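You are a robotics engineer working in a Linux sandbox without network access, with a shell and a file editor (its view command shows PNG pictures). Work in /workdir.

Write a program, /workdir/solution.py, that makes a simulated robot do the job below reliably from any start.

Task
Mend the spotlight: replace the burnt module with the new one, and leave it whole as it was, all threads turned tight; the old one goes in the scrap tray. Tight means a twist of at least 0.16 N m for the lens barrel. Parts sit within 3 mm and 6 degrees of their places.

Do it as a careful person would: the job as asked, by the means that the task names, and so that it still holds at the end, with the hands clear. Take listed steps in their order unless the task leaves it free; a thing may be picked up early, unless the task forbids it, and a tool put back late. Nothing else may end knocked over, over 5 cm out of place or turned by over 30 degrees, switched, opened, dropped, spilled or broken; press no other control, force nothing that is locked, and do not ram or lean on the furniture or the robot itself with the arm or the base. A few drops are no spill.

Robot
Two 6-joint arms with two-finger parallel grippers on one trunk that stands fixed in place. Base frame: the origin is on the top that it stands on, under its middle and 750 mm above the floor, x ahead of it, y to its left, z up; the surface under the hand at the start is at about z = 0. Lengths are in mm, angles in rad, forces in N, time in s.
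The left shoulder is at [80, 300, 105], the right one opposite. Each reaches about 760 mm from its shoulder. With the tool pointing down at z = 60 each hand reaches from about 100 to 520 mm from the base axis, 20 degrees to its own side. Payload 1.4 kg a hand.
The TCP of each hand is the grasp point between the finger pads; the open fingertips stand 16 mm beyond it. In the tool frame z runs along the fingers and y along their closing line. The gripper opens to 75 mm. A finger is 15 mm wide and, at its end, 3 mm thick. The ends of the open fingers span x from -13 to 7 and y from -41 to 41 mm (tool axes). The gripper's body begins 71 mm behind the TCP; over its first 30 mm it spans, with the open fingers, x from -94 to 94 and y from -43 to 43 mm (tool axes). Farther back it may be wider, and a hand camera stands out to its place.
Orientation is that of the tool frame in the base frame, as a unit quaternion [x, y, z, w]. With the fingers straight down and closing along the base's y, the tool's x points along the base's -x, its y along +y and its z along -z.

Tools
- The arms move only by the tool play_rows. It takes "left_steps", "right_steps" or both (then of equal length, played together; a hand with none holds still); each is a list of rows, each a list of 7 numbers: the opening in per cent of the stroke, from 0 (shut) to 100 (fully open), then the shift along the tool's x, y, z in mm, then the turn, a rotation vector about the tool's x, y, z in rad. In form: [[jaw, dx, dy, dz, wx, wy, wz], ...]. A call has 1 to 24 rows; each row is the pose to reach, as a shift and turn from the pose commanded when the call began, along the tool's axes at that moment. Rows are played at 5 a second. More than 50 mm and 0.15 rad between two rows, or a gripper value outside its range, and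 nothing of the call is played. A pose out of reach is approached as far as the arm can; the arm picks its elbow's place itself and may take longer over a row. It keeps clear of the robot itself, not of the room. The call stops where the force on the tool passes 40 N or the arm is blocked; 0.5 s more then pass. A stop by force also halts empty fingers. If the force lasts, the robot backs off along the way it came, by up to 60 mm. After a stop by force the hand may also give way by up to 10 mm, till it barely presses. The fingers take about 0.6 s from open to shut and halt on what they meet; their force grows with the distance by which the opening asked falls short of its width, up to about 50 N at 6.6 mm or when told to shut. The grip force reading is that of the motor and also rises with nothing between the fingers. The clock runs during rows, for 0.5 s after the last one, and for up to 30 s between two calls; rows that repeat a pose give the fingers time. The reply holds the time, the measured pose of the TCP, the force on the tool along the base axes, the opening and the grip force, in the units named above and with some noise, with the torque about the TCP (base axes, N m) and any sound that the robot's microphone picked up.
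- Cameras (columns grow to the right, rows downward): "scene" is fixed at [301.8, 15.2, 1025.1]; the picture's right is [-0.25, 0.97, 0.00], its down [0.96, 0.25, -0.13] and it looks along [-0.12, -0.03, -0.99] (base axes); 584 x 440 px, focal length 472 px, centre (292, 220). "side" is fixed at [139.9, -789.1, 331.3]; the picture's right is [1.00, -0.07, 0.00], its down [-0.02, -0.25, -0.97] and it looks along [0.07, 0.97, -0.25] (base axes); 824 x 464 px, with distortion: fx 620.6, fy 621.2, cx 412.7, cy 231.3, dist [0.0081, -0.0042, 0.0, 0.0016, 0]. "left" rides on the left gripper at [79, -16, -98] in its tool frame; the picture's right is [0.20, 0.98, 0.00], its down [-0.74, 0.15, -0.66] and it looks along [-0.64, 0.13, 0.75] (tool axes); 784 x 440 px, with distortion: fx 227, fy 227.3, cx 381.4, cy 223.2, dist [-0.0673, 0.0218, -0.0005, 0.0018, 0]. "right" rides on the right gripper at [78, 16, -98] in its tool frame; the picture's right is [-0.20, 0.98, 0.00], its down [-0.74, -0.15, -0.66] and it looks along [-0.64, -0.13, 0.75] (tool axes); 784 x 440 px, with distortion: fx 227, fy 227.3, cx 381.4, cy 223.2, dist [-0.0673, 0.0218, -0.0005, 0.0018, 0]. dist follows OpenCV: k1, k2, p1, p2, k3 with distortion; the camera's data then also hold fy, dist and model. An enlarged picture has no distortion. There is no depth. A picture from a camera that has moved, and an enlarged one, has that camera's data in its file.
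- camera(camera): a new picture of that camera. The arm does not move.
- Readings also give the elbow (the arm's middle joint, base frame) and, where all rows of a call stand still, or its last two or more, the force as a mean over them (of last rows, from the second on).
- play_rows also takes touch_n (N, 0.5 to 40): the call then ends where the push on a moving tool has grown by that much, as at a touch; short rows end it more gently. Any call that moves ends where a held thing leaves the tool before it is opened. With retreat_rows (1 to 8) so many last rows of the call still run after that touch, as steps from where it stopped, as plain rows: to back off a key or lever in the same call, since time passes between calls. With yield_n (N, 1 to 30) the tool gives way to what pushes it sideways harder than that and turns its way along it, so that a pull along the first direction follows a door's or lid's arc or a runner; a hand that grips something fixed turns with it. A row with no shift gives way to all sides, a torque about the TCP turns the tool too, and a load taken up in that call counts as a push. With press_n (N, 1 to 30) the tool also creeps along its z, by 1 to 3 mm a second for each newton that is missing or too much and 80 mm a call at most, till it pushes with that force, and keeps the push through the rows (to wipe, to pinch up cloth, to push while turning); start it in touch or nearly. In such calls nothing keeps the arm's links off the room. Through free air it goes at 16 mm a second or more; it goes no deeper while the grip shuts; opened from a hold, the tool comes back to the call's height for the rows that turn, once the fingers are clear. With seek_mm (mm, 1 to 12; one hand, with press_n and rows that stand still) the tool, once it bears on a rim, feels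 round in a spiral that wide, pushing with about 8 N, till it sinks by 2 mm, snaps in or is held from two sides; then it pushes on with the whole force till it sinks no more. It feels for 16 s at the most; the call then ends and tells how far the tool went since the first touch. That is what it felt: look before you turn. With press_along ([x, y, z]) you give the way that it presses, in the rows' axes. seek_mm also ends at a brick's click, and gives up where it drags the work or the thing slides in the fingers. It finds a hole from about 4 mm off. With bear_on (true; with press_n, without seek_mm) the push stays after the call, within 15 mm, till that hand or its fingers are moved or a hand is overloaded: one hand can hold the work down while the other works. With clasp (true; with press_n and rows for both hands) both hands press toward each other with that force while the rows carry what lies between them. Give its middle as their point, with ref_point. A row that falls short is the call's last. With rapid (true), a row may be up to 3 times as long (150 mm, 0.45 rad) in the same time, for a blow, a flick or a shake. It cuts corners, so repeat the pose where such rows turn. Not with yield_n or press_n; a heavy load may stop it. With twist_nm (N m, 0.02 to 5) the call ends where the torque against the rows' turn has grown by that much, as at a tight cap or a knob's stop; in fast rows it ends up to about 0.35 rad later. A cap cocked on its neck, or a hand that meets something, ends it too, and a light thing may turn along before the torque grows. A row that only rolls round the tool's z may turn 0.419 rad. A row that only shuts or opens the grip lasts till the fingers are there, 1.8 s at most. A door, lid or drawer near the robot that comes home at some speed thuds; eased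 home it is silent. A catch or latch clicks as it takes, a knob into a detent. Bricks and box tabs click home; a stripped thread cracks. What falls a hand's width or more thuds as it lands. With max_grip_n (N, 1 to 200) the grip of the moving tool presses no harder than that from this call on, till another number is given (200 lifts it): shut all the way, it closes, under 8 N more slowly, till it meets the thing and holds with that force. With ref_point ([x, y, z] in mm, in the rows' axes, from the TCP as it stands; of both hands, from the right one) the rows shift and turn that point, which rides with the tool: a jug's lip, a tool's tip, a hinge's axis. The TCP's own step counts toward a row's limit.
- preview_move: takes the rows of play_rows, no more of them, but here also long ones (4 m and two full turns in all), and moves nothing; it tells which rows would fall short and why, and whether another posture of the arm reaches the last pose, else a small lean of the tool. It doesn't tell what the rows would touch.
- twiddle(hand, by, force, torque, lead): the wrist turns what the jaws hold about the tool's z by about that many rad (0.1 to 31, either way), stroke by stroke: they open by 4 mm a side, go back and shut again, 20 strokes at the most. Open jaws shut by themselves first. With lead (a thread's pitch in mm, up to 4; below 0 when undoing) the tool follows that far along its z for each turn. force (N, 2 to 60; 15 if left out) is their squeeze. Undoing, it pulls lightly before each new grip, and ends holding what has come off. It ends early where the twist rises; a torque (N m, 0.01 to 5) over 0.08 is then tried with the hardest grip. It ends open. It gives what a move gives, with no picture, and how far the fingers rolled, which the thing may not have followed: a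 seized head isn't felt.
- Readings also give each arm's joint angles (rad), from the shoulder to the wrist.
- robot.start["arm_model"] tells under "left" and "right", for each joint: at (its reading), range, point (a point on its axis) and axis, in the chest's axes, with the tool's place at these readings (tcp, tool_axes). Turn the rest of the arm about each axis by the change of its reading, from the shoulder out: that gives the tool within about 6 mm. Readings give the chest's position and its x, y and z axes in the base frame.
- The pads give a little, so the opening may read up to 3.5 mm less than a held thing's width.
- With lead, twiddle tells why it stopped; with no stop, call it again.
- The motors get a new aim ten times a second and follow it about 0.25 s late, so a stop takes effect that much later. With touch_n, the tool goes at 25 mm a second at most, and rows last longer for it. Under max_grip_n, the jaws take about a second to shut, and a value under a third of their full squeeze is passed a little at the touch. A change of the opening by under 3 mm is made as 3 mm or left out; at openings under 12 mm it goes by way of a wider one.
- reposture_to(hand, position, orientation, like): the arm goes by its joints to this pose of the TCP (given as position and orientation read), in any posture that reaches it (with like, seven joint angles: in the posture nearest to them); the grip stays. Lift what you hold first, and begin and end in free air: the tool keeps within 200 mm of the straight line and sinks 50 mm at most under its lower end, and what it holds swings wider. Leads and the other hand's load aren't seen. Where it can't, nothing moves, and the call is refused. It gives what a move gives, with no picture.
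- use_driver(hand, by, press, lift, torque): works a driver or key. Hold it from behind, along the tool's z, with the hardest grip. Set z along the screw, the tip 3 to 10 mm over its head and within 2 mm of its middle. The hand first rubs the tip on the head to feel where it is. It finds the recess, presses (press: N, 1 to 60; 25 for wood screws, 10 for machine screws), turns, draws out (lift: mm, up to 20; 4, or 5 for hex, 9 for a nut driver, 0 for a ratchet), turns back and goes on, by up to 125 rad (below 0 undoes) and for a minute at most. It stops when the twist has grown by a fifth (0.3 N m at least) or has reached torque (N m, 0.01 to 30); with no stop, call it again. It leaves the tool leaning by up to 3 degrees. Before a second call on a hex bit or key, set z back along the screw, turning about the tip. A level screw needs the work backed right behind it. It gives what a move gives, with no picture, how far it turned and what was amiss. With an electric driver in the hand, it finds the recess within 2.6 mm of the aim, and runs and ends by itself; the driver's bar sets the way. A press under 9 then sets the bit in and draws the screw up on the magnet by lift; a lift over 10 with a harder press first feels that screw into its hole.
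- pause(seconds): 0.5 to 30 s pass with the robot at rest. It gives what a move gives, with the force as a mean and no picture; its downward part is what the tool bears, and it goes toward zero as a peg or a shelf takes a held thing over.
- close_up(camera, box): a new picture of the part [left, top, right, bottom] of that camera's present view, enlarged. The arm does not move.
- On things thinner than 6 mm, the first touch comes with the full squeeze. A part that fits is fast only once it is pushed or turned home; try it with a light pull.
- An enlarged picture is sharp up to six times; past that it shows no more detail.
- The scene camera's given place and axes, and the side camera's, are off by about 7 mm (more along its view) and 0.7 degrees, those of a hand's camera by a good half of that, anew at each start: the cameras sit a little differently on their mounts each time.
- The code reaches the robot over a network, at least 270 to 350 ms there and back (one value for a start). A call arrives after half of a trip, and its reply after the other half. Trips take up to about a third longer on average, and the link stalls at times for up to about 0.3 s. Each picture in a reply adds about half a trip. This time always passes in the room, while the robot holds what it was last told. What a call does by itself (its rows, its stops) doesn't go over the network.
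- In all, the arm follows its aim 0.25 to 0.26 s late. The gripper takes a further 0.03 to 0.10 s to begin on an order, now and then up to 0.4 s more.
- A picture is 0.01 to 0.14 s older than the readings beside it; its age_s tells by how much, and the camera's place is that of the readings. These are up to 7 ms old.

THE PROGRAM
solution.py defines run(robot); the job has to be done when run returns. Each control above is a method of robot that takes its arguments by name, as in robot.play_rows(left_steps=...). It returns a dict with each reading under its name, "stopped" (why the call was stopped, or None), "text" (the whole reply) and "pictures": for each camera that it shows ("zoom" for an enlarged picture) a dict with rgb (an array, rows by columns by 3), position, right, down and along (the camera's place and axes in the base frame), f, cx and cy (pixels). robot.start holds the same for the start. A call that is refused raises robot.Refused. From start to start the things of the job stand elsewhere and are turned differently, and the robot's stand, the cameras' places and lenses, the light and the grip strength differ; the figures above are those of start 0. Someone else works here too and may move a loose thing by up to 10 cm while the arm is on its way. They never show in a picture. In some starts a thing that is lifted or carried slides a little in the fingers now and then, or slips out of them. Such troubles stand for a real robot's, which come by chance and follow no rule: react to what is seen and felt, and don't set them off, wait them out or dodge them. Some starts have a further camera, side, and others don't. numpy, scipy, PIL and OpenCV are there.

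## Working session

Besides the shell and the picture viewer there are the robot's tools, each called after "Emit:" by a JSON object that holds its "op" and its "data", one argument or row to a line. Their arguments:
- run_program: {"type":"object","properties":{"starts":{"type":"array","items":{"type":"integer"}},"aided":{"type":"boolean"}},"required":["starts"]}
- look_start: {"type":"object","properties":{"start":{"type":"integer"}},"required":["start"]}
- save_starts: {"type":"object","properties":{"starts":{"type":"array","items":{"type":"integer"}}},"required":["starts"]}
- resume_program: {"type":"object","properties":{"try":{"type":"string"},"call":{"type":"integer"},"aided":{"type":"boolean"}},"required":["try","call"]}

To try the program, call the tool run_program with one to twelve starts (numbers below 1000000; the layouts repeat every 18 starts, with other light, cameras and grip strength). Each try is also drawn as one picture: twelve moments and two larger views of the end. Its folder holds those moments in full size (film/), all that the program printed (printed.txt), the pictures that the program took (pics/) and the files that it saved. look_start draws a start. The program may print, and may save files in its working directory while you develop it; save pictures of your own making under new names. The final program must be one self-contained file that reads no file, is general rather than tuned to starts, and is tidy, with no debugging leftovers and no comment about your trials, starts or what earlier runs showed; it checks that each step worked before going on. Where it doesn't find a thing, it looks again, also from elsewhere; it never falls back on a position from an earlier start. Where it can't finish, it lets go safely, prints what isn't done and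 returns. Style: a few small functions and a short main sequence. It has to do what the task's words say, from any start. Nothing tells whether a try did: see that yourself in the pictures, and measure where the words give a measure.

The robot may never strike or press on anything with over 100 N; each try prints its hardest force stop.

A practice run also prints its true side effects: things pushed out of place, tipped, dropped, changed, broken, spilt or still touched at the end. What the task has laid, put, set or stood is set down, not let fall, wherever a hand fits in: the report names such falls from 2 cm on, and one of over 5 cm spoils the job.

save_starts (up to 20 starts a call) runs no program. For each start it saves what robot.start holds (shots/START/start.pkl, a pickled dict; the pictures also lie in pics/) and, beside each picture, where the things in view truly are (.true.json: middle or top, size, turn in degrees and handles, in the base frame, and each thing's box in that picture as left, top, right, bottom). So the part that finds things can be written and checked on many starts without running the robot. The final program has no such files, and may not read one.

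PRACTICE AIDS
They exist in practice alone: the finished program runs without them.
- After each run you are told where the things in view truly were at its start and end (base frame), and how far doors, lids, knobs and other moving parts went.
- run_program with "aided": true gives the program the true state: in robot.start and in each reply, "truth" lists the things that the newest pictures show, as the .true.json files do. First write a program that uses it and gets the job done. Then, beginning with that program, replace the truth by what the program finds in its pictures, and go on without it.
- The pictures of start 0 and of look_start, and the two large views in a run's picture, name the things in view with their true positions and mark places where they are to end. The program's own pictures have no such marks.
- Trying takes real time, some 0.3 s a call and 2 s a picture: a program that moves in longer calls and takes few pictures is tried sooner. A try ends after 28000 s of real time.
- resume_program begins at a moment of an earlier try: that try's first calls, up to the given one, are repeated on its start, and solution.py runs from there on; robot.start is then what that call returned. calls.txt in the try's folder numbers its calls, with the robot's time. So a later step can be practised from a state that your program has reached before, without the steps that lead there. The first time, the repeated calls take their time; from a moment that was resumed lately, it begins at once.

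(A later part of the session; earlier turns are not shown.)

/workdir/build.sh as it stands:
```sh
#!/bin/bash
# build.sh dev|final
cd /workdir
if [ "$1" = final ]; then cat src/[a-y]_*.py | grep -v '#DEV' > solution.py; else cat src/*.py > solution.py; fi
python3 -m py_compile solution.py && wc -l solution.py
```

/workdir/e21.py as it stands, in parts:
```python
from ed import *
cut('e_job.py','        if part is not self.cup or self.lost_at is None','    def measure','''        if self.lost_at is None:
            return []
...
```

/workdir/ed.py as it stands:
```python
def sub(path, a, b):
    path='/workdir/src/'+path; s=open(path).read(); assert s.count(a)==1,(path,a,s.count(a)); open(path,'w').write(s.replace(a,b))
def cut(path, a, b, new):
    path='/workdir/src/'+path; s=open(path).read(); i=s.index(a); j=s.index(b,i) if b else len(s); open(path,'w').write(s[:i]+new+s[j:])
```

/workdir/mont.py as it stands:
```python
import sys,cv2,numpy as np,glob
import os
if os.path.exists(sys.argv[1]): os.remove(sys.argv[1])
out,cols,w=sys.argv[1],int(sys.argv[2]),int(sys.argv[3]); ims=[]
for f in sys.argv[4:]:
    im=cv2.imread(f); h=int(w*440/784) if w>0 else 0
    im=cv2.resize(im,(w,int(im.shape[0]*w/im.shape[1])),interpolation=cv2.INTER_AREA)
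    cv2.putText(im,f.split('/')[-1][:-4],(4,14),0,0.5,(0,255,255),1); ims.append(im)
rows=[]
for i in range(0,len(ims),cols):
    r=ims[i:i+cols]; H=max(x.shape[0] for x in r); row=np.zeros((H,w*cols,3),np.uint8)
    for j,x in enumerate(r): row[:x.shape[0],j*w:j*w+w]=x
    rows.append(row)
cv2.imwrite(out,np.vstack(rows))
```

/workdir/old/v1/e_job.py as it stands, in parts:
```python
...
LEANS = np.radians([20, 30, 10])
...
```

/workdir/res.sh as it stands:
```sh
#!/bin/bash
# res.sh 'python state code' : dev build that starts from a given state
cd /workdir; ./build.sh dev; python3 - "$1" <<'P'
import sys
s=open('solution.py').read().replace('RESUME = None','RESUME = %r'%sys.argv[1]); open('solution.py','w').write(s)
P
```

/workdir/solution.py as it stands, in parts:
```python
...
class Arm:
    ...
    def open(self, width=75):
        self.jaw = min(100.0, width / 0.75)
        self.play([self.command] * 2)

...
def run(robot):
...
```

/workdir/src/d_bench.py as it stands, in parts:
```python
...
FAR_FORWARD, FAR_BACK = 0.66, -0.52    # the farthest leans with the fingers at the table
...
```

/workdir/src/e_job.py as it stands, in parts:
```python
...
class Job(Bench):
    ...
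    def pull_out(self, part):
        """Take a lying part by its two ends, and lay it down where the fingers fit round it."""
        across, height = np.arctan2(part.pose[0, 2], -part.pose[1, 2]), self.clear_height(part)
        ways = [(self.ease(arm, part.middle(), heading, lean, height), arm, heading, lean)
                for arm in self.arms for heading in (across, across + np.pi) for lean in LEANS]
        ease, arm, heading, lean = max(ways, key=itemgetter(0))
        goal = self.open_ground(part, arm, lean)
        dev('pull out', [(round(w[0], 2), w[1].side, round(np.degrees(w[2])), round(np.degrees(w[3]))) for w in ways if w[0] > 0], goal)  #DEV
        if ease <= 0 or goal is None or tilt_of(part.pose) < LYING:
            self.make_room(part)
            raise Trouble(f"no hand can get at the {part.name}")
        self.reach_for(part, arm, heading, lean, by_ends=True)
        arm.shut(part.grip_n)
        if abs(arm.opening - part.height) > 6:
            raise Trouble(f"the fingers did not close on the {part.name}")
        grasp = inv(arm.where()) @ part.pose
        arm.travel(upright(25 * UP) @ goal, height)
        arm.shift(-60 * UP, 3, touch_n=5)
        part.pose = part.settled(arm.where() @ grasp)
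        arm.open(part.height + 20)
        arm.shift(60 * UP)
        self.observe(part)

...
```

```bash
cd /workdir; cat > /tmp/p.py <<'E'
from ed import *
sub('e_job.py','''                for arm in self.arms for heading in (across, across + np.pi) for lean in LEANS]
''','''                for lean in (*LEANS, FAR_FORWARD) for arm in self.arms
                for heading in (across, across + np.pi)]
''')
E
PYTHONPATH=/workdir python3 /tmp/p.py; ./res.sh 'j.loose.append(j.stack.pop()); c=j.stack.pop(); j.loose.append(c); c.fallen=True; c.pose=c.leaning(np.array([487,45,0.]),np.pi/2,-np.pi/2); j.skip=1'
```

```text
1505 solution.py
```

Emit:
{"op": "resume_program", "data": {
  "try": "064_start245",
  "call": 107,
  "aided": true
}}

```text
start 245: the program ran to its end; ended at 1155 s after 452 calls; force stops 0; side effects: none; picture: runs/065_start245/film.png
truly, at the start (base frame, mm): spotlight body middle [214.0, 9.0, 41.0], turned -105.0 degrees; new module middle [383.0, -103.0, 9.0], turned -104.0 degrees; reflector cup middle [214.0, 9.0, 96.0], turned -105.0 degrees; lens barrel middle [214.0, 9.0, 91.0], turned -105.0 degrees; burnt module middle [214.0, 9.0, 83.0], turned -105.0 degrees; scrap top [305.0, 190.0, 4.0], turned -87.0 degrees; scrap tray middle [305.0, 190.0, 14.0], turned -87.0 degrees; leaflet middle [602.0, 56.0, 133.0], turned -99.0 degrees; blue tote middle [675.0, -500.0, 50.0], turned -91.0 degrees
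truly, at the end (base frame, mm): spotlight body middle [214.0, 9.0, 41.0], turned -105.0 degrees; new module middle [214.0, 9.0, 83.0], turned -105.0 degrees; reflector cup middle [214.0, 9.0, 96.0], turned 73.0 degrees; lens barrel middle [214.0, 9.0, 91.0], turned -166.0 degrees; burnt module middle [308.0, 192.0, 13.0], turned -66.0 degrees; scrap top [305.0, 190.0, 4.0], turned -87.0 degrees; scrap tray middle [305.0, 190.0, 14.0], turned -87.0 degrees; blue tote middle [675.0, -500.0, 50.0], turned -91.0 degrees
Setback: no hand can get at the reflector cup
Setback: no hand can get at the reflector cup
Setback: no hand can get at the reflector cup
Setback: the reflector cup was upside down
Setback: the reflector cup is not where it should be
Setback: the part slipped from the left hand
```

```bash
cd /workdir; grep -n -E "STEP|TROUBLE|pull out" runs/065_start245/dev.txt | cut -c1-200; n=$(grep -n "pull out \[(" runs/065_start245/dev.txt | head -1 | cut -d: -f1); sed -n "$n,$((n+32))p" runs/065_start245/dev.txt | cut -c1-210; ./build.sh final; diff old/final_062.py solution.py; awk 'length>104{print FILENAME": "FNR}' solution.py; cp solution.py old/final_066.py
```

```text
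1:[0 0s] STEP take_off reflector cup
6:[0 0s] pull out [] [[  -0.32   -0.94    0.12  389.14]
10:[0 0s] TROUBLE no hand can get at the reflector cup
15:[0 0s] pull out [] [[  -0.32   -0.94    0.12  389.14]
19:[0 0s] TROUBLE no hand can get at the reflector cup
24:[0 0s] pull out [] [[  -0.32   -0.94    0.12  393.15]
28:[0 0s] TROUBLE no hand can get at the reflector cup
33:[0 0s] pull out [(0.23, 'left', 0, 38)] [[ -0.4    0.86   0.31 444.74]
93:[9 361s] STEP scrap burnt module
127:[18 401s] STEP put_on new module
209:[36 502s] STEP put_on reflector cup
288:[54 651s] TROUBLE the reflector cup was upside down
360:[69 743s] TROUBLE the reflector cup is not where it should be
439:[87 860s] STEP screw_on lens barrel
460:[91 892s] TROUBLE the part slipped from the left hand
600:[121 1146s] STEP scrap burnt module
[0 0s] pull out [(0.23, 'left', 0, 38)] [[ -0.4    0.86   0.31 444.74]
 [  0.68   0.5   -0.53 286.16]
 [ -0.61   0.    -0.79  20.  ]
 [  0.     0.     0.     1.  ]]
[0 247s]    play l 2  p [256.1 475.8 162.9] lag [-0.2 -0.2  0.4] [ 0.3 -0.   0. ] F [0.3, -0.2, 0.0] Mz 0.02 open 75.1
[1 247s] mount left [ 77.39 -16.64 -92.15] [0.49, 0.48, 0.98, 0.96, 0.46, 0.32, 0.44]
[1 250s]    play l 2  p [256.4 475.5 162.9] lag [-0.5  0.1  0.4] [0.4 0.  0. ] F [-0.7, -0.7, 0.4] Mz 0.0 open 62.9
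[1 255s]    play l 24  p [294.6 179.  126.6] lag [-1.1 -0.7 -3.1] [ 0.5 -0.5  0.2] F [0.9, -0.1, 0.3] Mz -0.01 open 62.9
[1 258s]    play l 11  p [486.1  41.  101.7] lag [ -1.6   4.  -14.1] [ 1.   1.  -0.4] F [0.5, -1.1, 1.2] Mz 0.04 open 62.9
[2 258s] see reflector cup 0.89 [ 1.7 -1.4  6.9] [ 0.8 -2.8 -1.4]  TRUE [486.0, 48.0] yaw 180.0 tilt 90 z -2.0
[2 262s]    play l 2  p [486.8  41.2  97.9] lag [ -2.3   3.8 -10.3] [ 1.1  0.7 -0.1] F [-0.3, 0.0, 0.0] Mz 0.0 open 43.9
[2 265s]    play l 11  p [485.3  43.1  63.7] lag [ -1.1   4.3 -12.3] [ 1.6  0.6 -0.2] F [0.1, -0.6, 1.1] Mz 0.0 open 43.9
[3 265s] see reflector cup 0.95 [-2.1 -0.7  0.1] [-0.1 -2.1 -0.2]  TRUE [486.0, 48.0] yaw 180.0 tilt 90 z -2.0
[3 269s]    play l 10  p [485.3  43.4  31.5] lag [ -2.1   3.8 -12.6] [1.4 0.5 0.1] F [-0.7, -0.1, 0.1] Mz 0.04 open 43.9
[4 269s] see reflector cup 0.98 [-2.1 -1.2 -0.6] [ 0.1 -0.8 -0. ]  TRUE [486.0, 48.0] yaw 180.0 tilt 90 z -2.0
[4 271s]    play l 6  p [482.8  43.4  24.9] lag [ -2.6   2.  -10.9] [1.1 0.1 0.3] F [-1.0, 0.9, 2.2] Mz 0.02 open 43.9
[4 273s]    play l 3  p [482.5  42.9  25. ] lag [-2.7  1.3 -9.7] [ 0.9 -0.1  0.5] F [0.8, 0.8, 1.6] Mz -0.03 open 43.9
[4 274s]    play l 2  p [482.2  42.3  25.2] lag [-2.5  1.  -8.8] [0.3 0.2 0.4] F [0.9, 0.0, 0.5] Mz 0.03 open 41.1
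[4 276s]    play l 2  p [482.5  42.7  25.2] lag [-2.8  0.1 -7.8] [-0.1  0.4  0.3] F [0.3, 0.2, 1.0] Mz -0.02 open 41.1
[4 277s]    play l 2  p [482.7  42.8  25.3] lag [-3.1 -0.7 -6.9] [-0.4  0.6  0.2] F [0.5, -1.1, 1.8] Mz -0.01 open 41.1
[4 278s]    play l 2  p [483.   43.   25.3] lag [-3.7 -1.7 -6. ] [-0.6  0.6  0.1] F [-0.1, 0.8, 1.4] Mz 0.01 open 41.1
[4 279s]    play l 2  p [482.8  42.5  25.3] lag [-4.  -2.2 -5.1] [-0.8  0.7 -0.1] F [-0.4, 0.9, 0.8] Mz 0.01 open 41.1
[4 281s]    play l 2  p [482.7  42.2  25.3] lag [-4.3 -2.5 -4.1] [-0.9  0.8 -0.3] F [-1.1, 0.0, 0.4] Mz 0.0 open 41.1
[4 282s]    play l 2  p [482.3  42.   25.7] lag [-4.2 -2.7 -3.6] [-1.   0.9 -0.4] F [0.2, 0.3, 0.7] Mz 0.01 open 41.1
[4 283s]    play l 2  p [482.7  42.5  25.8] lag [-2.5 -1.8 -1.9] [-0.5  0.4 -0.3] F [-0.2, 0.0, -0.9] Mz 0.02 open 41.1
[4 286s]    play l 2 {'max_grip_n': 8} p [482.1  42.7  25.5] lag [-1.9 -2.  -1.6] [-0.4  0.1 -0.3] F [-0.4, 0.7, 0.2] Mz 0.0 open 21.8
[4 292s]    play l 24  p [440.6 250.6 139.8] lag [ 1.6  2.8 -3.1] [ 0.4 -0.1 -0.2] F [-0.7, -0.7, -1.2] Mz 0.02 open 21.8
[4 294s]    play l 8  p [449.1 284.7  50.9] lag [-4.4  1.5 -5.9] [ 0.   0.4 -0.3] F [0.6, -0.2, 0.5] Mz -0.01 open 21.8
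[4 298s]    play l 22 {'touch_n': 5} p [448.5 285.2  18.3] lag [ -3.8   1.  -33.3] [ 0.4  0.6 -0.2] F [1.1, 0.1, 2.0] Mz -0.03 open 21.8 stopped in row 15 (left hand): the force on the tool changed by as much a
[4 299s]    play l 2  p [442.  281.4  18.9] lag [ 6.5  3.8 -0.6] [ 1.3 -1.6  0.1] F [-2.0, 0.4, 2.5] Mz 0.02 open 41.5
[4 302s]    play l 6  p [444.5 281.9  70.2] lag [4.  3.3 8.1] [ 1.1 -1.7  0.1] F [0.3, 0.0, -0.9] Mz 0.02 open 41.8
[5 302s] see reflector cup 0.96 [ 1.3  3.2 -0.1] [ 0.6 -4.3  1.6]  TRUE [447.0, 282.0] yaw 122.0 tilt 90 z -1.0
[5 302s] plan reflector cup [(0.15, 'left', 30, 30), (0.05, 'left', 20, 30), (-0.03, 'left', 41, 30)]
1426 solution.py
1341c1341,1342
<                 for arm in self.arms for heading in (across, across + np.pi) for lean in LEANS]
---
>                 for lean in (*LEANS, FAR_FORWARD) for arm in self.arms
>                 for heading in (across, across + np.pi)]
```

Emit:
{"op": "run_program", "data": {
  "starts": [248,249,250,251,252,253,254,255,256,257,258,259]
}}

```text
start 248: the program ran to its end; ended at 666 s after 313 calls; force stops 0; side effects: none; picture: runs/066_start248/film.png
truly, at the start (base frame, mm): spotlight body middle [209.0, 45.0, 41.0], turned -85.0 degrees; new module middle [230.0, -195.0, 9.0], turned 159.0 degrees; reflector cup middle [209.0, 45.0, 96.0], turned -85.0 degrees; lens barrel middle [209.0, 45.0, 91.0], turned -85.0 degrees; burnt module middle [209.0, 45.0, 83.0], turned -85.0 degrees; scrap top [305.0, 290.0, 4.0], turned -87.0 degrees; scrap tray middle [305.0, 290.0, 14.0], turned -87.0 degrees; blue tote middle [675.0, -400.0, 50.0], turned -91.0 degrees; leaflet middle [641.0, 98.0, 133.0], turned -101.0 degrees
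truly, at the end (base frame, mm): spotlight body middle [209.0, 45.0, 41.0], turned -85.0 degrees; new module middle [209.0, 45.0, 83.0], turned -85.0 degrees; reflector cup middle [209.0, 45.0, 96.0], turned -86.0 degrees; lens barrel middle [209.0, 45.0, 91.0], turned -124.0 degrees; burnt module middle [304.0, 291.0, 13.0], turned -26.0 degrees; scrap top [305.0, 290.0, 4.0], turned -87.0 degrees; scrap tray middle [305.0, 290.0, 14.0], turned -87.0 degrees; blue tote middle [675.0, -400.0, 50.0], turned -91.0 degrees

start 249: the program ran to its end; ended at 707 s after 339 calls; force stops 0; side effects: none; picture: runs/066_start249/film.png
truly, at the start (base frame, mm): spotlight body middle [384.0, -144.0, 41.0], turned -164.0 degrees; new module middle [241.0, -182.0, 9.0], turned 99.0 degrees; reflector cup middle [384.0, -144.0, 96.0], turned -164.0 degrees; lens barrel middle [384.0, -144.0, 91.0], turned -164.0 degrees; burnt module middle [384.0, -144.0, 83.0], turned -164.0 degrees; scrap top [305.0, 140.0, 4.0], turned -87.0 degrees; scrap tray middle [305.0, 140.0, 14.0], turned -87.0 degrees; leaflet middle [651.0, -120.0, 133.0], turned -79.0 degrees; blue tote middle [675.0, -550.0, 50.0], turned -91.0 degrees
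truly, at the end (base frame, mm): spotlight body middle [384.0, -144.0, 41.0], turned -164.0 degrees; new module middle [383.0, -144.0, 83.0], turned 16.0 degrees; reflector cup middle [383.0, -145.0, 96.0], turned -166.0 degrees; lens barrel middle [384.0, -144.0, 91.0], turned 159.0 degrees; burnt module middle [304.0, 136.0, 13.0], turned -128.0 degrees; scrap top [305.0, 140.0, 4.0], turned -87.0 degrees; scrap tray middle [305.0, 140.0, 14.0], turned -87.0 degrees; blue tote middle [675.0, -550.0, 50.0], turned -91.0 degrees

start 250: the program ran to its end; ended at 829 s after 423 calls; force stops 0; side effects: none; picture: runs/066_start250/film.png
truly, at the start (base frame, mm): spotlight body middle [359.0, 42.0, 41.0], turned -136.0 degrees; new module middle [250.0, -205.0, 9.0], turned -159.0 degrees; reflector cup middle [359.0, 42.0, 96.0], turned -136.0 degrees; lens barrel middle [359.0, 42.0, 91.0], turned -136.0 degrees; burnt module middle [359.0, 42.0, 83.0], turned -136.0 degrees; scrap top [305.0, 290.0, 4.0], turned -87.0 degrees; scrap tray middle [305.0, 290.0, 14.0], turned -87.0 degrees; blue tote middle [675.0, -400.0, 50.0], turned -91.0 degrees; leaflet middle [669.0, 31.0, 133.0], turned -100.0 degrees
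truly, at the end (base frame, mm): spotlight body middle [359.0, 42.0, 41.0], turned -136.0 degrees; new module middle [359.0, 42.0, 83.0], turned -136.0 degrees; reflector cup middle [359.0, 42.0, 96.0], turned -137.0 degrees; lens barrel middle [359.0, 42.0, 91.0], turned -96.0 degrees; burnt module middle [306.0, 289.0, 13.0], turned -99.0 degrees; scrap top [305.0, 290.0, 4.0], turned -87.0 degrees; scrap tray middle [305.0, 290.0, 14.0], turned -87.0 degrees

start 251: the program ran to its end; ended at 691 s after 331 calls; force stops 0; side effects: none; picture: runs/066_start251/film.png
truly, at the start (base frame, mm): spotlight body middle [286.0, 85.0, 41.0], turned -40.0 degrees; new module middle [441.0, -25.0, 9.0], turned -92.0 degrees; reflector cup middle [286.0, 85.0, 96.0], turned -40.0 degrees; lens barrel middle [286.0, 85.0, 91.0], turned -40.0 degrees; burnt module middle [286.0, 85.0, 83.0], turned -40.0 degrees; scrap top [305.0, 290.0, 4.0], turned -87.0 degrees; scrap tray middle [305.0, 290.0, 14.0], turned -87.0 degrees; blue tote middle [675.0, -400.0, 50.0], turned -91.0 degrees; leaflet middle [667.0, 32.0, 133.0], turned -90.0 degrees
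truly, at the end (base frame, mm): spotlight body middle [286.0, 85.0, 41.0], turned -40.0 degrees; new module middle [286.0, 85.0, 83.0], turned -40.0 degrees; reflector cup middle [286.0, 86.0, 96.0], turned -39.0 degrees; lens barrel middle [286.0, 85.0, 91.0], turned -82.0 degrees; burnt module middle [305.0, 292.0, 13.0], turned 5.0 degrees; scrap top [305.0, 290.0, 4.0], turned -87.0 degrees; scrap tray middle [305.0, 290.0, 14.0], turned -87.0 degrees; blue tote middle [675.0, -400.0, 50.0], turned -91.0 degrees

start 252: the program ran to its end; ended at 716 s after 336 calls; force stops 0; side effects: none; picture: runs/066_start252/film.png
truly, at the start (base frame, mm): spotlight body middle [235.0, 17.0, 41.0], turned -67.0 degrees; new module middle [192.0, -181.0, 9.0], turned -35.0 degrees; reflector cup middle [235.0, 17.0, 96.0], turned -67.0 degrees; lens barrel middle [235.0, 17.0, 91.0], turned -67.0 degrees; burnt module middle [235.0, 17.0, 83.0], turned -67.0 degrees; scrap top [255.0, 290.0, 4.0], turned -87.0 degrees; scrap tray middle [255.0, 290.0, 14.0], turned -87.0 degrees; blue tote middle [625.0, -400.0, 50.0], turned -91.0 degrees; leaflet middle [570.0, 91.0, 133.0], turned -76.0 degrees
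truly, at the end (base frame, mm): spotlight body middle [235.0, 17.0, 41.0], turned -67.0 degrees; new module middle [235.0, 17.0, 83.0], turned -67.0 degrees; reflector cup middle [235.0, 17.0, 96.0], turned -83.0 degrees; lens barrel middle [235.0, 17.0, 91.0], turned -109.0 degrees; burnt module middle [255.0, 288.0, 13.0], turned 48.0 degrees; scrap top [255.0, 290.0, 4.0], turned -87.0 degrees; scrap tray middle [255.0, 290.0, 14.0], turned -87.0 degrees; blue tote middle [625.0, -400.0, 50.0], turned -91.0 degrees

start 253: the program ran to its end; ended at 824 s after 398 calls; force stops 0; side effects: none; picture: runs/066_start253/film.png
truly, at the start (base frame, mm): spotlight body middle [155.0, -66.0, 41.0], turned -50.0 degrees; new module middle [218.0, -205.0, 9.0], turned -7.0 degrees; reflector cup middle [155.0, -66.0, 96.0], turned -50.0 degrees; lens barrel middle [155.0, -66.0, 91.0], turned -50.0 degrees; burnt module middle [155.0, -66.0, 83.0], turned -50.0 degrees; scrap top [205.0, 140.0, 4.0], turned -87.0 degrees; scrap tray middle [205.0, 140.0, 14.0], turned -87.0 degrees; leaflet middle [430.0, -43.0, 133.0], turned -77.0 degrees; blue tote middle [575.0, -550.0, 50.0], turned -91.0 degrees
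truly, at the end (base frame, mm): spotlight body middle [155.0, -66.0, 41.0], turned -50.0 degrees; new module middle [155.0, -66.0, 83.0], turned 130.0 degrees; reflector cup middle [155.0, -67.0, 96.0], turned -49.0 degrees; lens barrel middle [155.0, -66.0, 91.0], turned -5.0 degrees; burnt module middle [209.0, 136.0, 13.0], turned -47.0 degrees; scrap top [205.0, 140.0, 4.0], turned -87.0 degrees; blue tote middle [575.0, -550.0, 50.0], turned -91.0 degrees; scrap tray middle [205.0, 140.0, 14.0], turned -87.0 degrees
Setback: something is in the way of the right hand
Setback: something is in the way of the right hand

start 254: the program ran to its end; ended at 831 s after 424 calls; force stops 0; side effects: none; picture: runs/066_start254/film.png
truly, at the start (base frame, mm): spotlight body middle [363.0, -54.0, 41.0], turned -63.0 degrees; new module middle [355.0, -259.0, 9.0], turned -86.0 degrees; reflector cup middle [363.0, -54.0, 96.0], turned -63.0 degrees; lens barrel middle [363.0, -54.0, 91.0], turned -63.0 degrees; burnt module middle [363.0, -54.0, 83.0], turned -63.0 degrees; scrap top [305.0, 140.0, 4.0], turned -87.0 degrees; scrap tray middle [305.0, 140.0, 14.0], turned -87.0 degrees; leaflet middle [612.0, -120.0, 133.0], turned -93.0 degrees; blue tote middle [675.0, -550.0, 50.0], turned -91.0 degrees
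truly, at the end (base frame, mm): spotlight body middle [363.0, -54.0, 41.0], turned -63.0 degrees; new module middle [362.0, -54.0, 83.0], turned -63.0 degrees; reflector cup middle [362.0, -54.0, 96.0], turned -64.0 degrees; lens barrel middle [363.0, -54.0, 91.0], turned -106.0 degrees; burnt module middle [307.0, 141.0, 13.0], turned -47.0 degrees; scrap top [305.0, 140.0, 4.0], turned -87.0 degrees; scrap tray middle [305.0, 140.0, 14.0], turned -87.0 degrees; blue tote middle [675.0, -550.0, 50.0], turned -91.0 degrees
Setback: the part slipped from the right hand

start 255: the program ran to its end; ended at 907 s after 502 calls; force stops 0; side effects: none; picture: runs/066_start255/film.png
truly, at the start (base frame, mm): spotlight body middle [207.0, -152.0, 41.0], turned -27.0 degrees; new module middle [221.0, 116.0, 9.0], turned -40.0 degrees; reflector cup middle [206.0, -152.0, 96.0], turned -27.0 degrees; lens barrel middle [207.0, -152.0, 91.0], turned -27.0 degrees; burnt module middle [207.0, -152.0, 83.0], turned -27.0 degrees; scrap top [205.0, 240.0, 4.0], turned -87.0 degrees; scrap tray middle [205.0, 240.0, 14.0], turned -87.0 degrees; blue tote middle [575.0, -450.0, 50.0], turned -91.0 degrees; leaflet middle [569.0, -62.0, 133.0], turned -93.0 degrees
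truly, at the end (base frame, mm): spotlight body middle [207.0, -152.0, 41.0], turned -27.0 degrees; new module middle [207.0, -152.0, 83.0], turned -27.0 degrees; reflector cup middle [207.0, -152.0, 96.0], turned -30.0 degrees; lens barrel middle [207.0, -152.0, 91.0], turned -40.0 degrees; burnt module middle [201.0, 239.0, 13.0], turned -28.0 degrees; scrap top [205.0, 240.0, 4.0], turned -87.0 degrees; scrap tray middle [205.0, 240.0, 14.0], turned -87.0 degrees; blue tote middle [575.0, -450.0, 50.0], turned -91.0 degrees

start 256: the program ran to its end; ended at 649 s after 321 calls; force stops 0; side effects: none; picture: runs/066_start256/film.png
truly, at the start (base frame, mm): spotlight body middle [274.0, -203.0, 41.0], turned -104.0 degrees; new module middle [316.0, 16.0, 9.0], turned 176.0 degrees; reflector cup middle [274.0, -203.0, 96.0], turned -104.0 degrees; lens barrel middle [274.0, -203.0, 91.0], turned -104.0 degrees; burnt module middle [274.0, -203.0, 83.0], turned -104.0 degrees; scrap top [255.0, 190.0, 4.0], turned -87.0 degrees; scrap tray middle [255.0, 190.0, 14.0], turned -87.0 degrees; blue tote middle [625.0, -500.0, 50.0], turned -91.0 degrees; leaflet middle [642.0, 0.0, 133.0], turned -85.0 degrees
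truly, at the end (base frame, mm): spotlight body middle [274.0, -203.0, 41.0], turned -104.0 degrees; new module middle [274.0, -203.0, 83.0], turned 76.0 degrees; reflector cup middle [275.0, -203.0, 96.0], turned -74.0 degrees; lens barrel middle [274.0, -203.0, 91.0], turned -160.0 degrees; burnt module middle [261.0, 203.0, 13.0], turned -30.0 degrees; scrap top [255.0, 190.0, 4.0], turned -87.0 degrees; scrap tray middle [255.0, 190.0, 14.0], turned -87.0 degrees; blue tote middle [625.0, -500.0, 50.0], turned -91.0 degrees

start 257: the program ran to its end; ended at 797 s after 394 calls; force stops 0; side effects: none; picture: runs/066_start257/film.png
truly, at the start (base frame, mm): spotlight body middle [157.0, 0.0, 41.0], turned -137.0 degrees; new module middle [286.0, -195.0, 9.0], turned -151.0 degrees; reflector cup middle [157.0, 0.0, 96.0], turned -137.0 degrees; lens barrel middle [157.0, 0.0, 91.0], turned -137.0 degrees; burnt module middle [157.0, 0.0, 83.0], turned -137.0 degrees; scrap top [255.0, 240.0, 4.0], turned -87.0 degrees; scrap tray middle [255.0, 240.0, 14.0], turned -87.0 degrees; leaflet middle [546.0, 127.0, 133.0], turned -106.0 degrees; blue tote middle [625.0, -450.0, 50.0], turned -91.0 degrees
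truly, at the end (base frame, mm): spotlight body middle [157.0, 0.0, 41.0], turned -137.0 degrees; new module middle [157.0, 0.0, 83.0], turned -137.0 degrees; reflector cup middle [157.0, 0.0, 96.0], turned 148.0 degrees; lens barrel middle [157.0, 0.0, 91.0], turned -172.0 degrees; burnt module middle [252.0, 239.0, 13.0], turned -24.0 degrees; scrap top [255.0, 240.0, 4.0], turned -87.0 degrees; scrap tray middle [255.0, 240.0, 14.0], turned -87.0 degrees; blue tote middle [625.0, -450.0, 50.0], turned -91.0 degrees; leaflet middle [546.0, 127.0, 133.0], turned -106.0 degrees
Setback: the new module is not where it should be

start 258: the program ran to its end; ended at 721 s after 360 calls; force stops 0; side effects: none; picture: runs/066_start258/film.png
truly, at the start (base frame, mm): spotlight body middle [264.0, -79.0, 41.0], turned -87.0 degrees; new module middle [294.0, -197.0, 9.0], turned -170.0 degrees; reflector cup middle [264.0, -79.0, 96.0], turned -87.0 degrees; lens barrel middle [264.0, -79.0, 91.0], turned -87.0 degrees; burnt module middle [264.0, -79.0, 83.0], turned -87.0 degrees; scrap top [255.0, 140.0, 4.0], turned -87.0 degrees; scrap tray middle [255.0, 140.0, 14.0], turned -87.0 degrees; leaflet middle [565.0, 14.0, 133.0], turned -104.0 degrees; blue tote middle [625.0, -550.0, 50.0], turned -91.0 degrees
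truly, at the end (base frame, mm): spotlight body middle [264.0, -79.0, 41.0], turned -87.0 degrees; new module middle [264.0, -78.0, 83.0], turned 93.0 degrees; reflector cup middle [264.0, -78.0, 96.0], turned -84.0 degrees; lens barrel middle [264.0, -79.0, 91.0], turned -126.0 degrees; burnt module middle [252.0, 134.0, 13.0], turned -68.0 degrees; scrap top [255.0, 140.0, 4.0], turned -87.0 degrees; scrap tray middle [255.0, 140.0, 14.0], turned -87.0 degrees; blue tote middle [625.0, -550.0, 50.0], turned -91.0 degrees
Setback: the part slipped from the right hand

start 259: the program ran to its end; ended at 764 s after 364 calls; force stops 0; side effects: none; picture: runs/066_start259/film.png
truly, at the start (base frame, mm): spotlight body middle [364.0, -111.0, 41.0], turned -63.0 degrees; new module middle [239.0, -255.0, 9.0], turned -54.0 degrees; reflector cup middle [364.0, -111.0, 96.0], turned -63.0 degrees; lens barrel middle [364.0, -111.0, 91.0], turned -63.0 degrees; burnt module middle [364.0, -111.0, 83.0], turned -63.0 degrees; scrap top [305.0, 140.0, 4.0], turned -87.0 degrees; scrap tray middle [305.0, 140.0, 14.0], turned -87.0 degrees; leaflet middle [607.0, -154.0, 133.0], turned -95.0 degrees; blue tote middle [675.0, -550.0, 50.0], turned -91.0 degrees
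truly, at the end (base frame, mm): spotlight body middle [364.0, -111.0, 41.0], turned -63.0 degrees; new module middle [364.0, -112.0, 83.0], turned -63.0 degrees; reflector cup middle [364.0, -112.0, 96.0], turned -82.0 degrees; lens barrel middle [364.0, -111.0, 91.0], turned -99.0 degrees; burnt module middle [310.0, 148.0, 13.0], turned -34.0 degrees; scrap top [305.0, 140.0, 4.0], turned -87.0 degrees; scrap tray middle [305.0, 140.0, 14.0], turned -87.0 degrees; blue tote middle [675.0, -550.0, 50.0], turned -91.0 degrees
Setback: the part slipped from the right hand
```

```bash
cd /workdir; cmp solution.py old/final_066.py && echo same; grep -n "#" solution.py | cut -c1-130; cat > /tmp/s.py <<'E'
import glob,re,subprocess
files=[]
for s in (253,254,257,258,259):
    R=f'runs/066_start{s}'
    calls=[l.split() for l in open(R+'/calls.txt')]
    pics=sorted(glob.glob(R+'/pics/*_zoom.png'))
    k=0
    for i,c in enumerate(calls):
        if c[-1]=='close_up': k+=1
        if c[-1]=='pause':
            print(s,c,[x[-1][0]+x[1] for x in calls[i-6:i]],len(pics),sum(c[-1]=='close_up' for c in calls))
            files+=pics[k-2:k+1]
subprocess.run(['python3','mont.py','v/a.png','6','290']+files)
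E
python3 /tmp/s.py
```

```text
same
17:FLIP = np.diag([-1.0, 1.0, -1.0])    # the tool's axes with the fingers straight down
18:PLATE_TOP = 26.0                     # of the spotlight's square foot
19:NECK_TOP, PIN_TOP = 74.0, 81.0       # heights on its body
20:THREAD_TOP = 68.0                    # where the barrel rests before its thread takes
21:PIN_OFFSET = 14.5                    # the pins and the modules' holes, from the axis
22:MODULE_WALL = 11.0                   # the height of a module without its dome
23:PITCH = 2.0                          # of the barrel's thread
24:TIGHT = 0.35                         # N m as read: the 0.16 asked for, and ample for joint friction
25:FINGER_REACH = 17.5                  # how far a leaning fingertip hangs below the TCP
32:# ---------------------------------------------------------------- poses
81:# ---------------------------------------------------------------- what the things look like
82:# A shape lists the edges seen from an eye, in the thing's own frame. Each row holds a point, the
83:# tangent, the outward direction and the colour step from outside to inside (zeros: any step).
207:# ---------------------------------------------------------------- fitting a shape to a picture
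209:WIDTHS = (16, 10, 6, 4, 3, 2, 2)    # pixels within which a fit seeks its edges, round by round
210:GOOD_FIT = 0.82                     # with this share of a shape's edges met, the search ends
335:# ---------------------------------------------------------------- the arms
542:# ---------------------------------------------------------------- the table from above
650:# ---------------------------------------------------------------- the things, and ways to get at them
654:FAR_FORWARD, FAR_BACK = 0.66, -0.52    # the farthest leans with the fingers at the table
655:CROSSWISE = -0.6                       # a held part that needs more lean back lies across the hand
656:TIPPED, LYING = 0.25, 0.9              # from these tilts on, a part is askew, or on its side
657:# The hand's bulk, as balls in the tool's frame: x, y, z and radius.
799:        slope = 2.4 if self.setbacks > 2 else 75    # at need the hand may lean over their very feet
909:# ---------------------------------------------------------------- the work
984:            T, share = max((T, share), (other, 0.92 * plain), key=itemgetter(1))  # plain fits come easy
1000:        if part is self.held and self.lean_needed() < CROSSWISE:  # the camera would look down its bore
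1042:        arm.shift(gap(arm.reading, arm.command) / 2)    # unstrained joints stay put as the fingers shut
1083:            lean, height = FAR_BACK, 100    # the hand can lean back only when it is low
1246:    # The steps. Each may be begun again from whatever state a setback has left.
1293:    # Setbacks
1421:             (job.scrap, job.burnt)]    # the last step only makes sure of it
253 ['156', '328.9', 's', 'pause'] ['p320.3', 'c320.7', 'p322.6', 'p324.0', 'p325.5', 'p327.0'] 119 119
253 ['172', '367.4', 's', 'pause'] ['p355.8', 'c356.2', 'p358.4', 'p360.4', 'c360.8', 'p365.4'] 119 119
254 ['179', '365.0', 's', 'pause'] ['p354.6', 'p355.8', 'p358.7', 'p360.3', 'c360.7', 'p363.2'] 119 119
257 ['184', '369.3', 's', 'pause'] ['p357.9', 'p360.2', 'c360.6', 'p364.6', 'c364.9', 'c366.3'] 115 115
258 ['208', '401.1', 's', 'pause'] ['p390.6', 'p391.8', 'p395.1', 'p396.7', 'c397.0', 'p399.2'] 110 110
259 ['199', '408.6', 's', 'pause'] ['p396.1', 'p397.4', 'p400.9', 'p402.6', 'c403.0', 'p406.7'] 110 110
```

View /workdir/v/a.png

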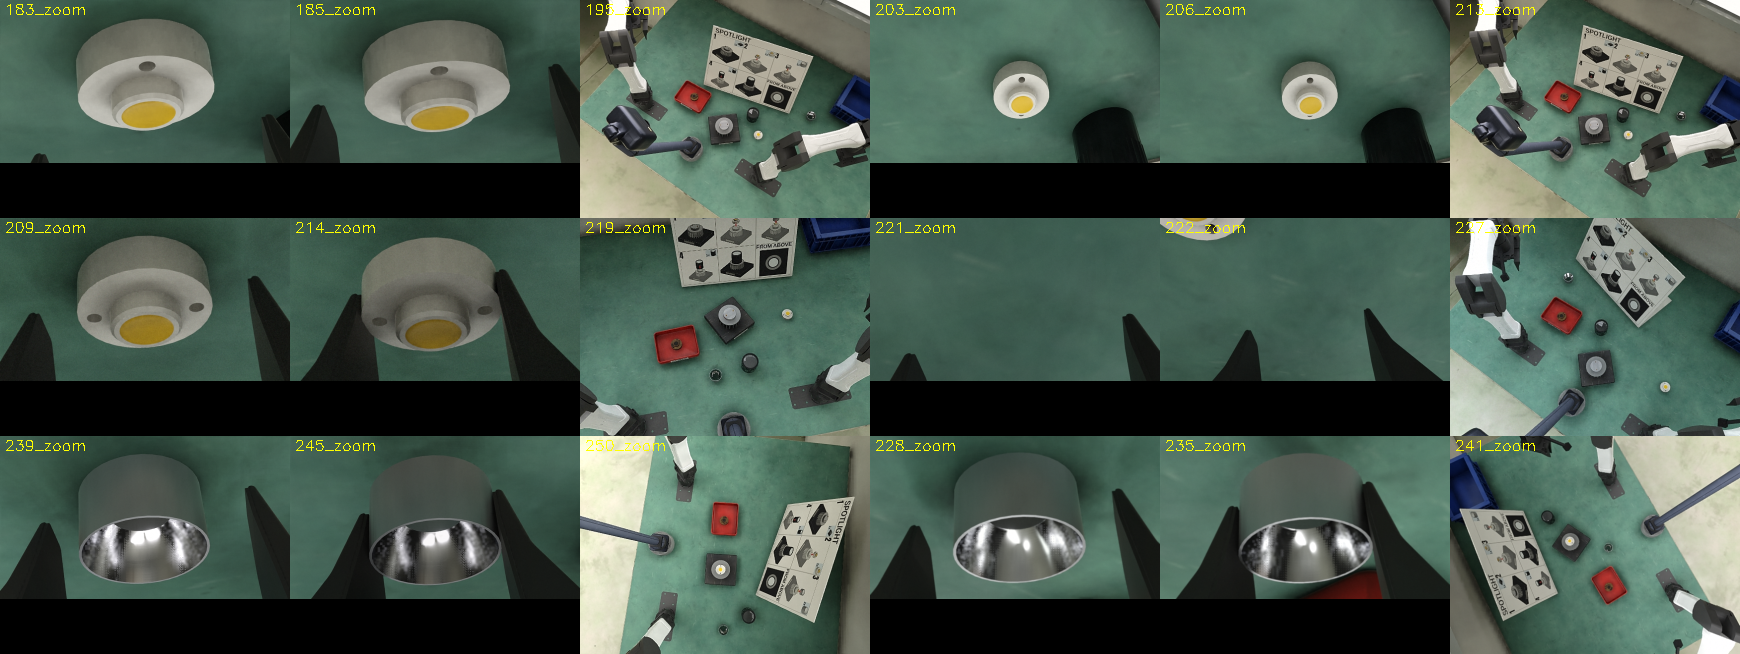

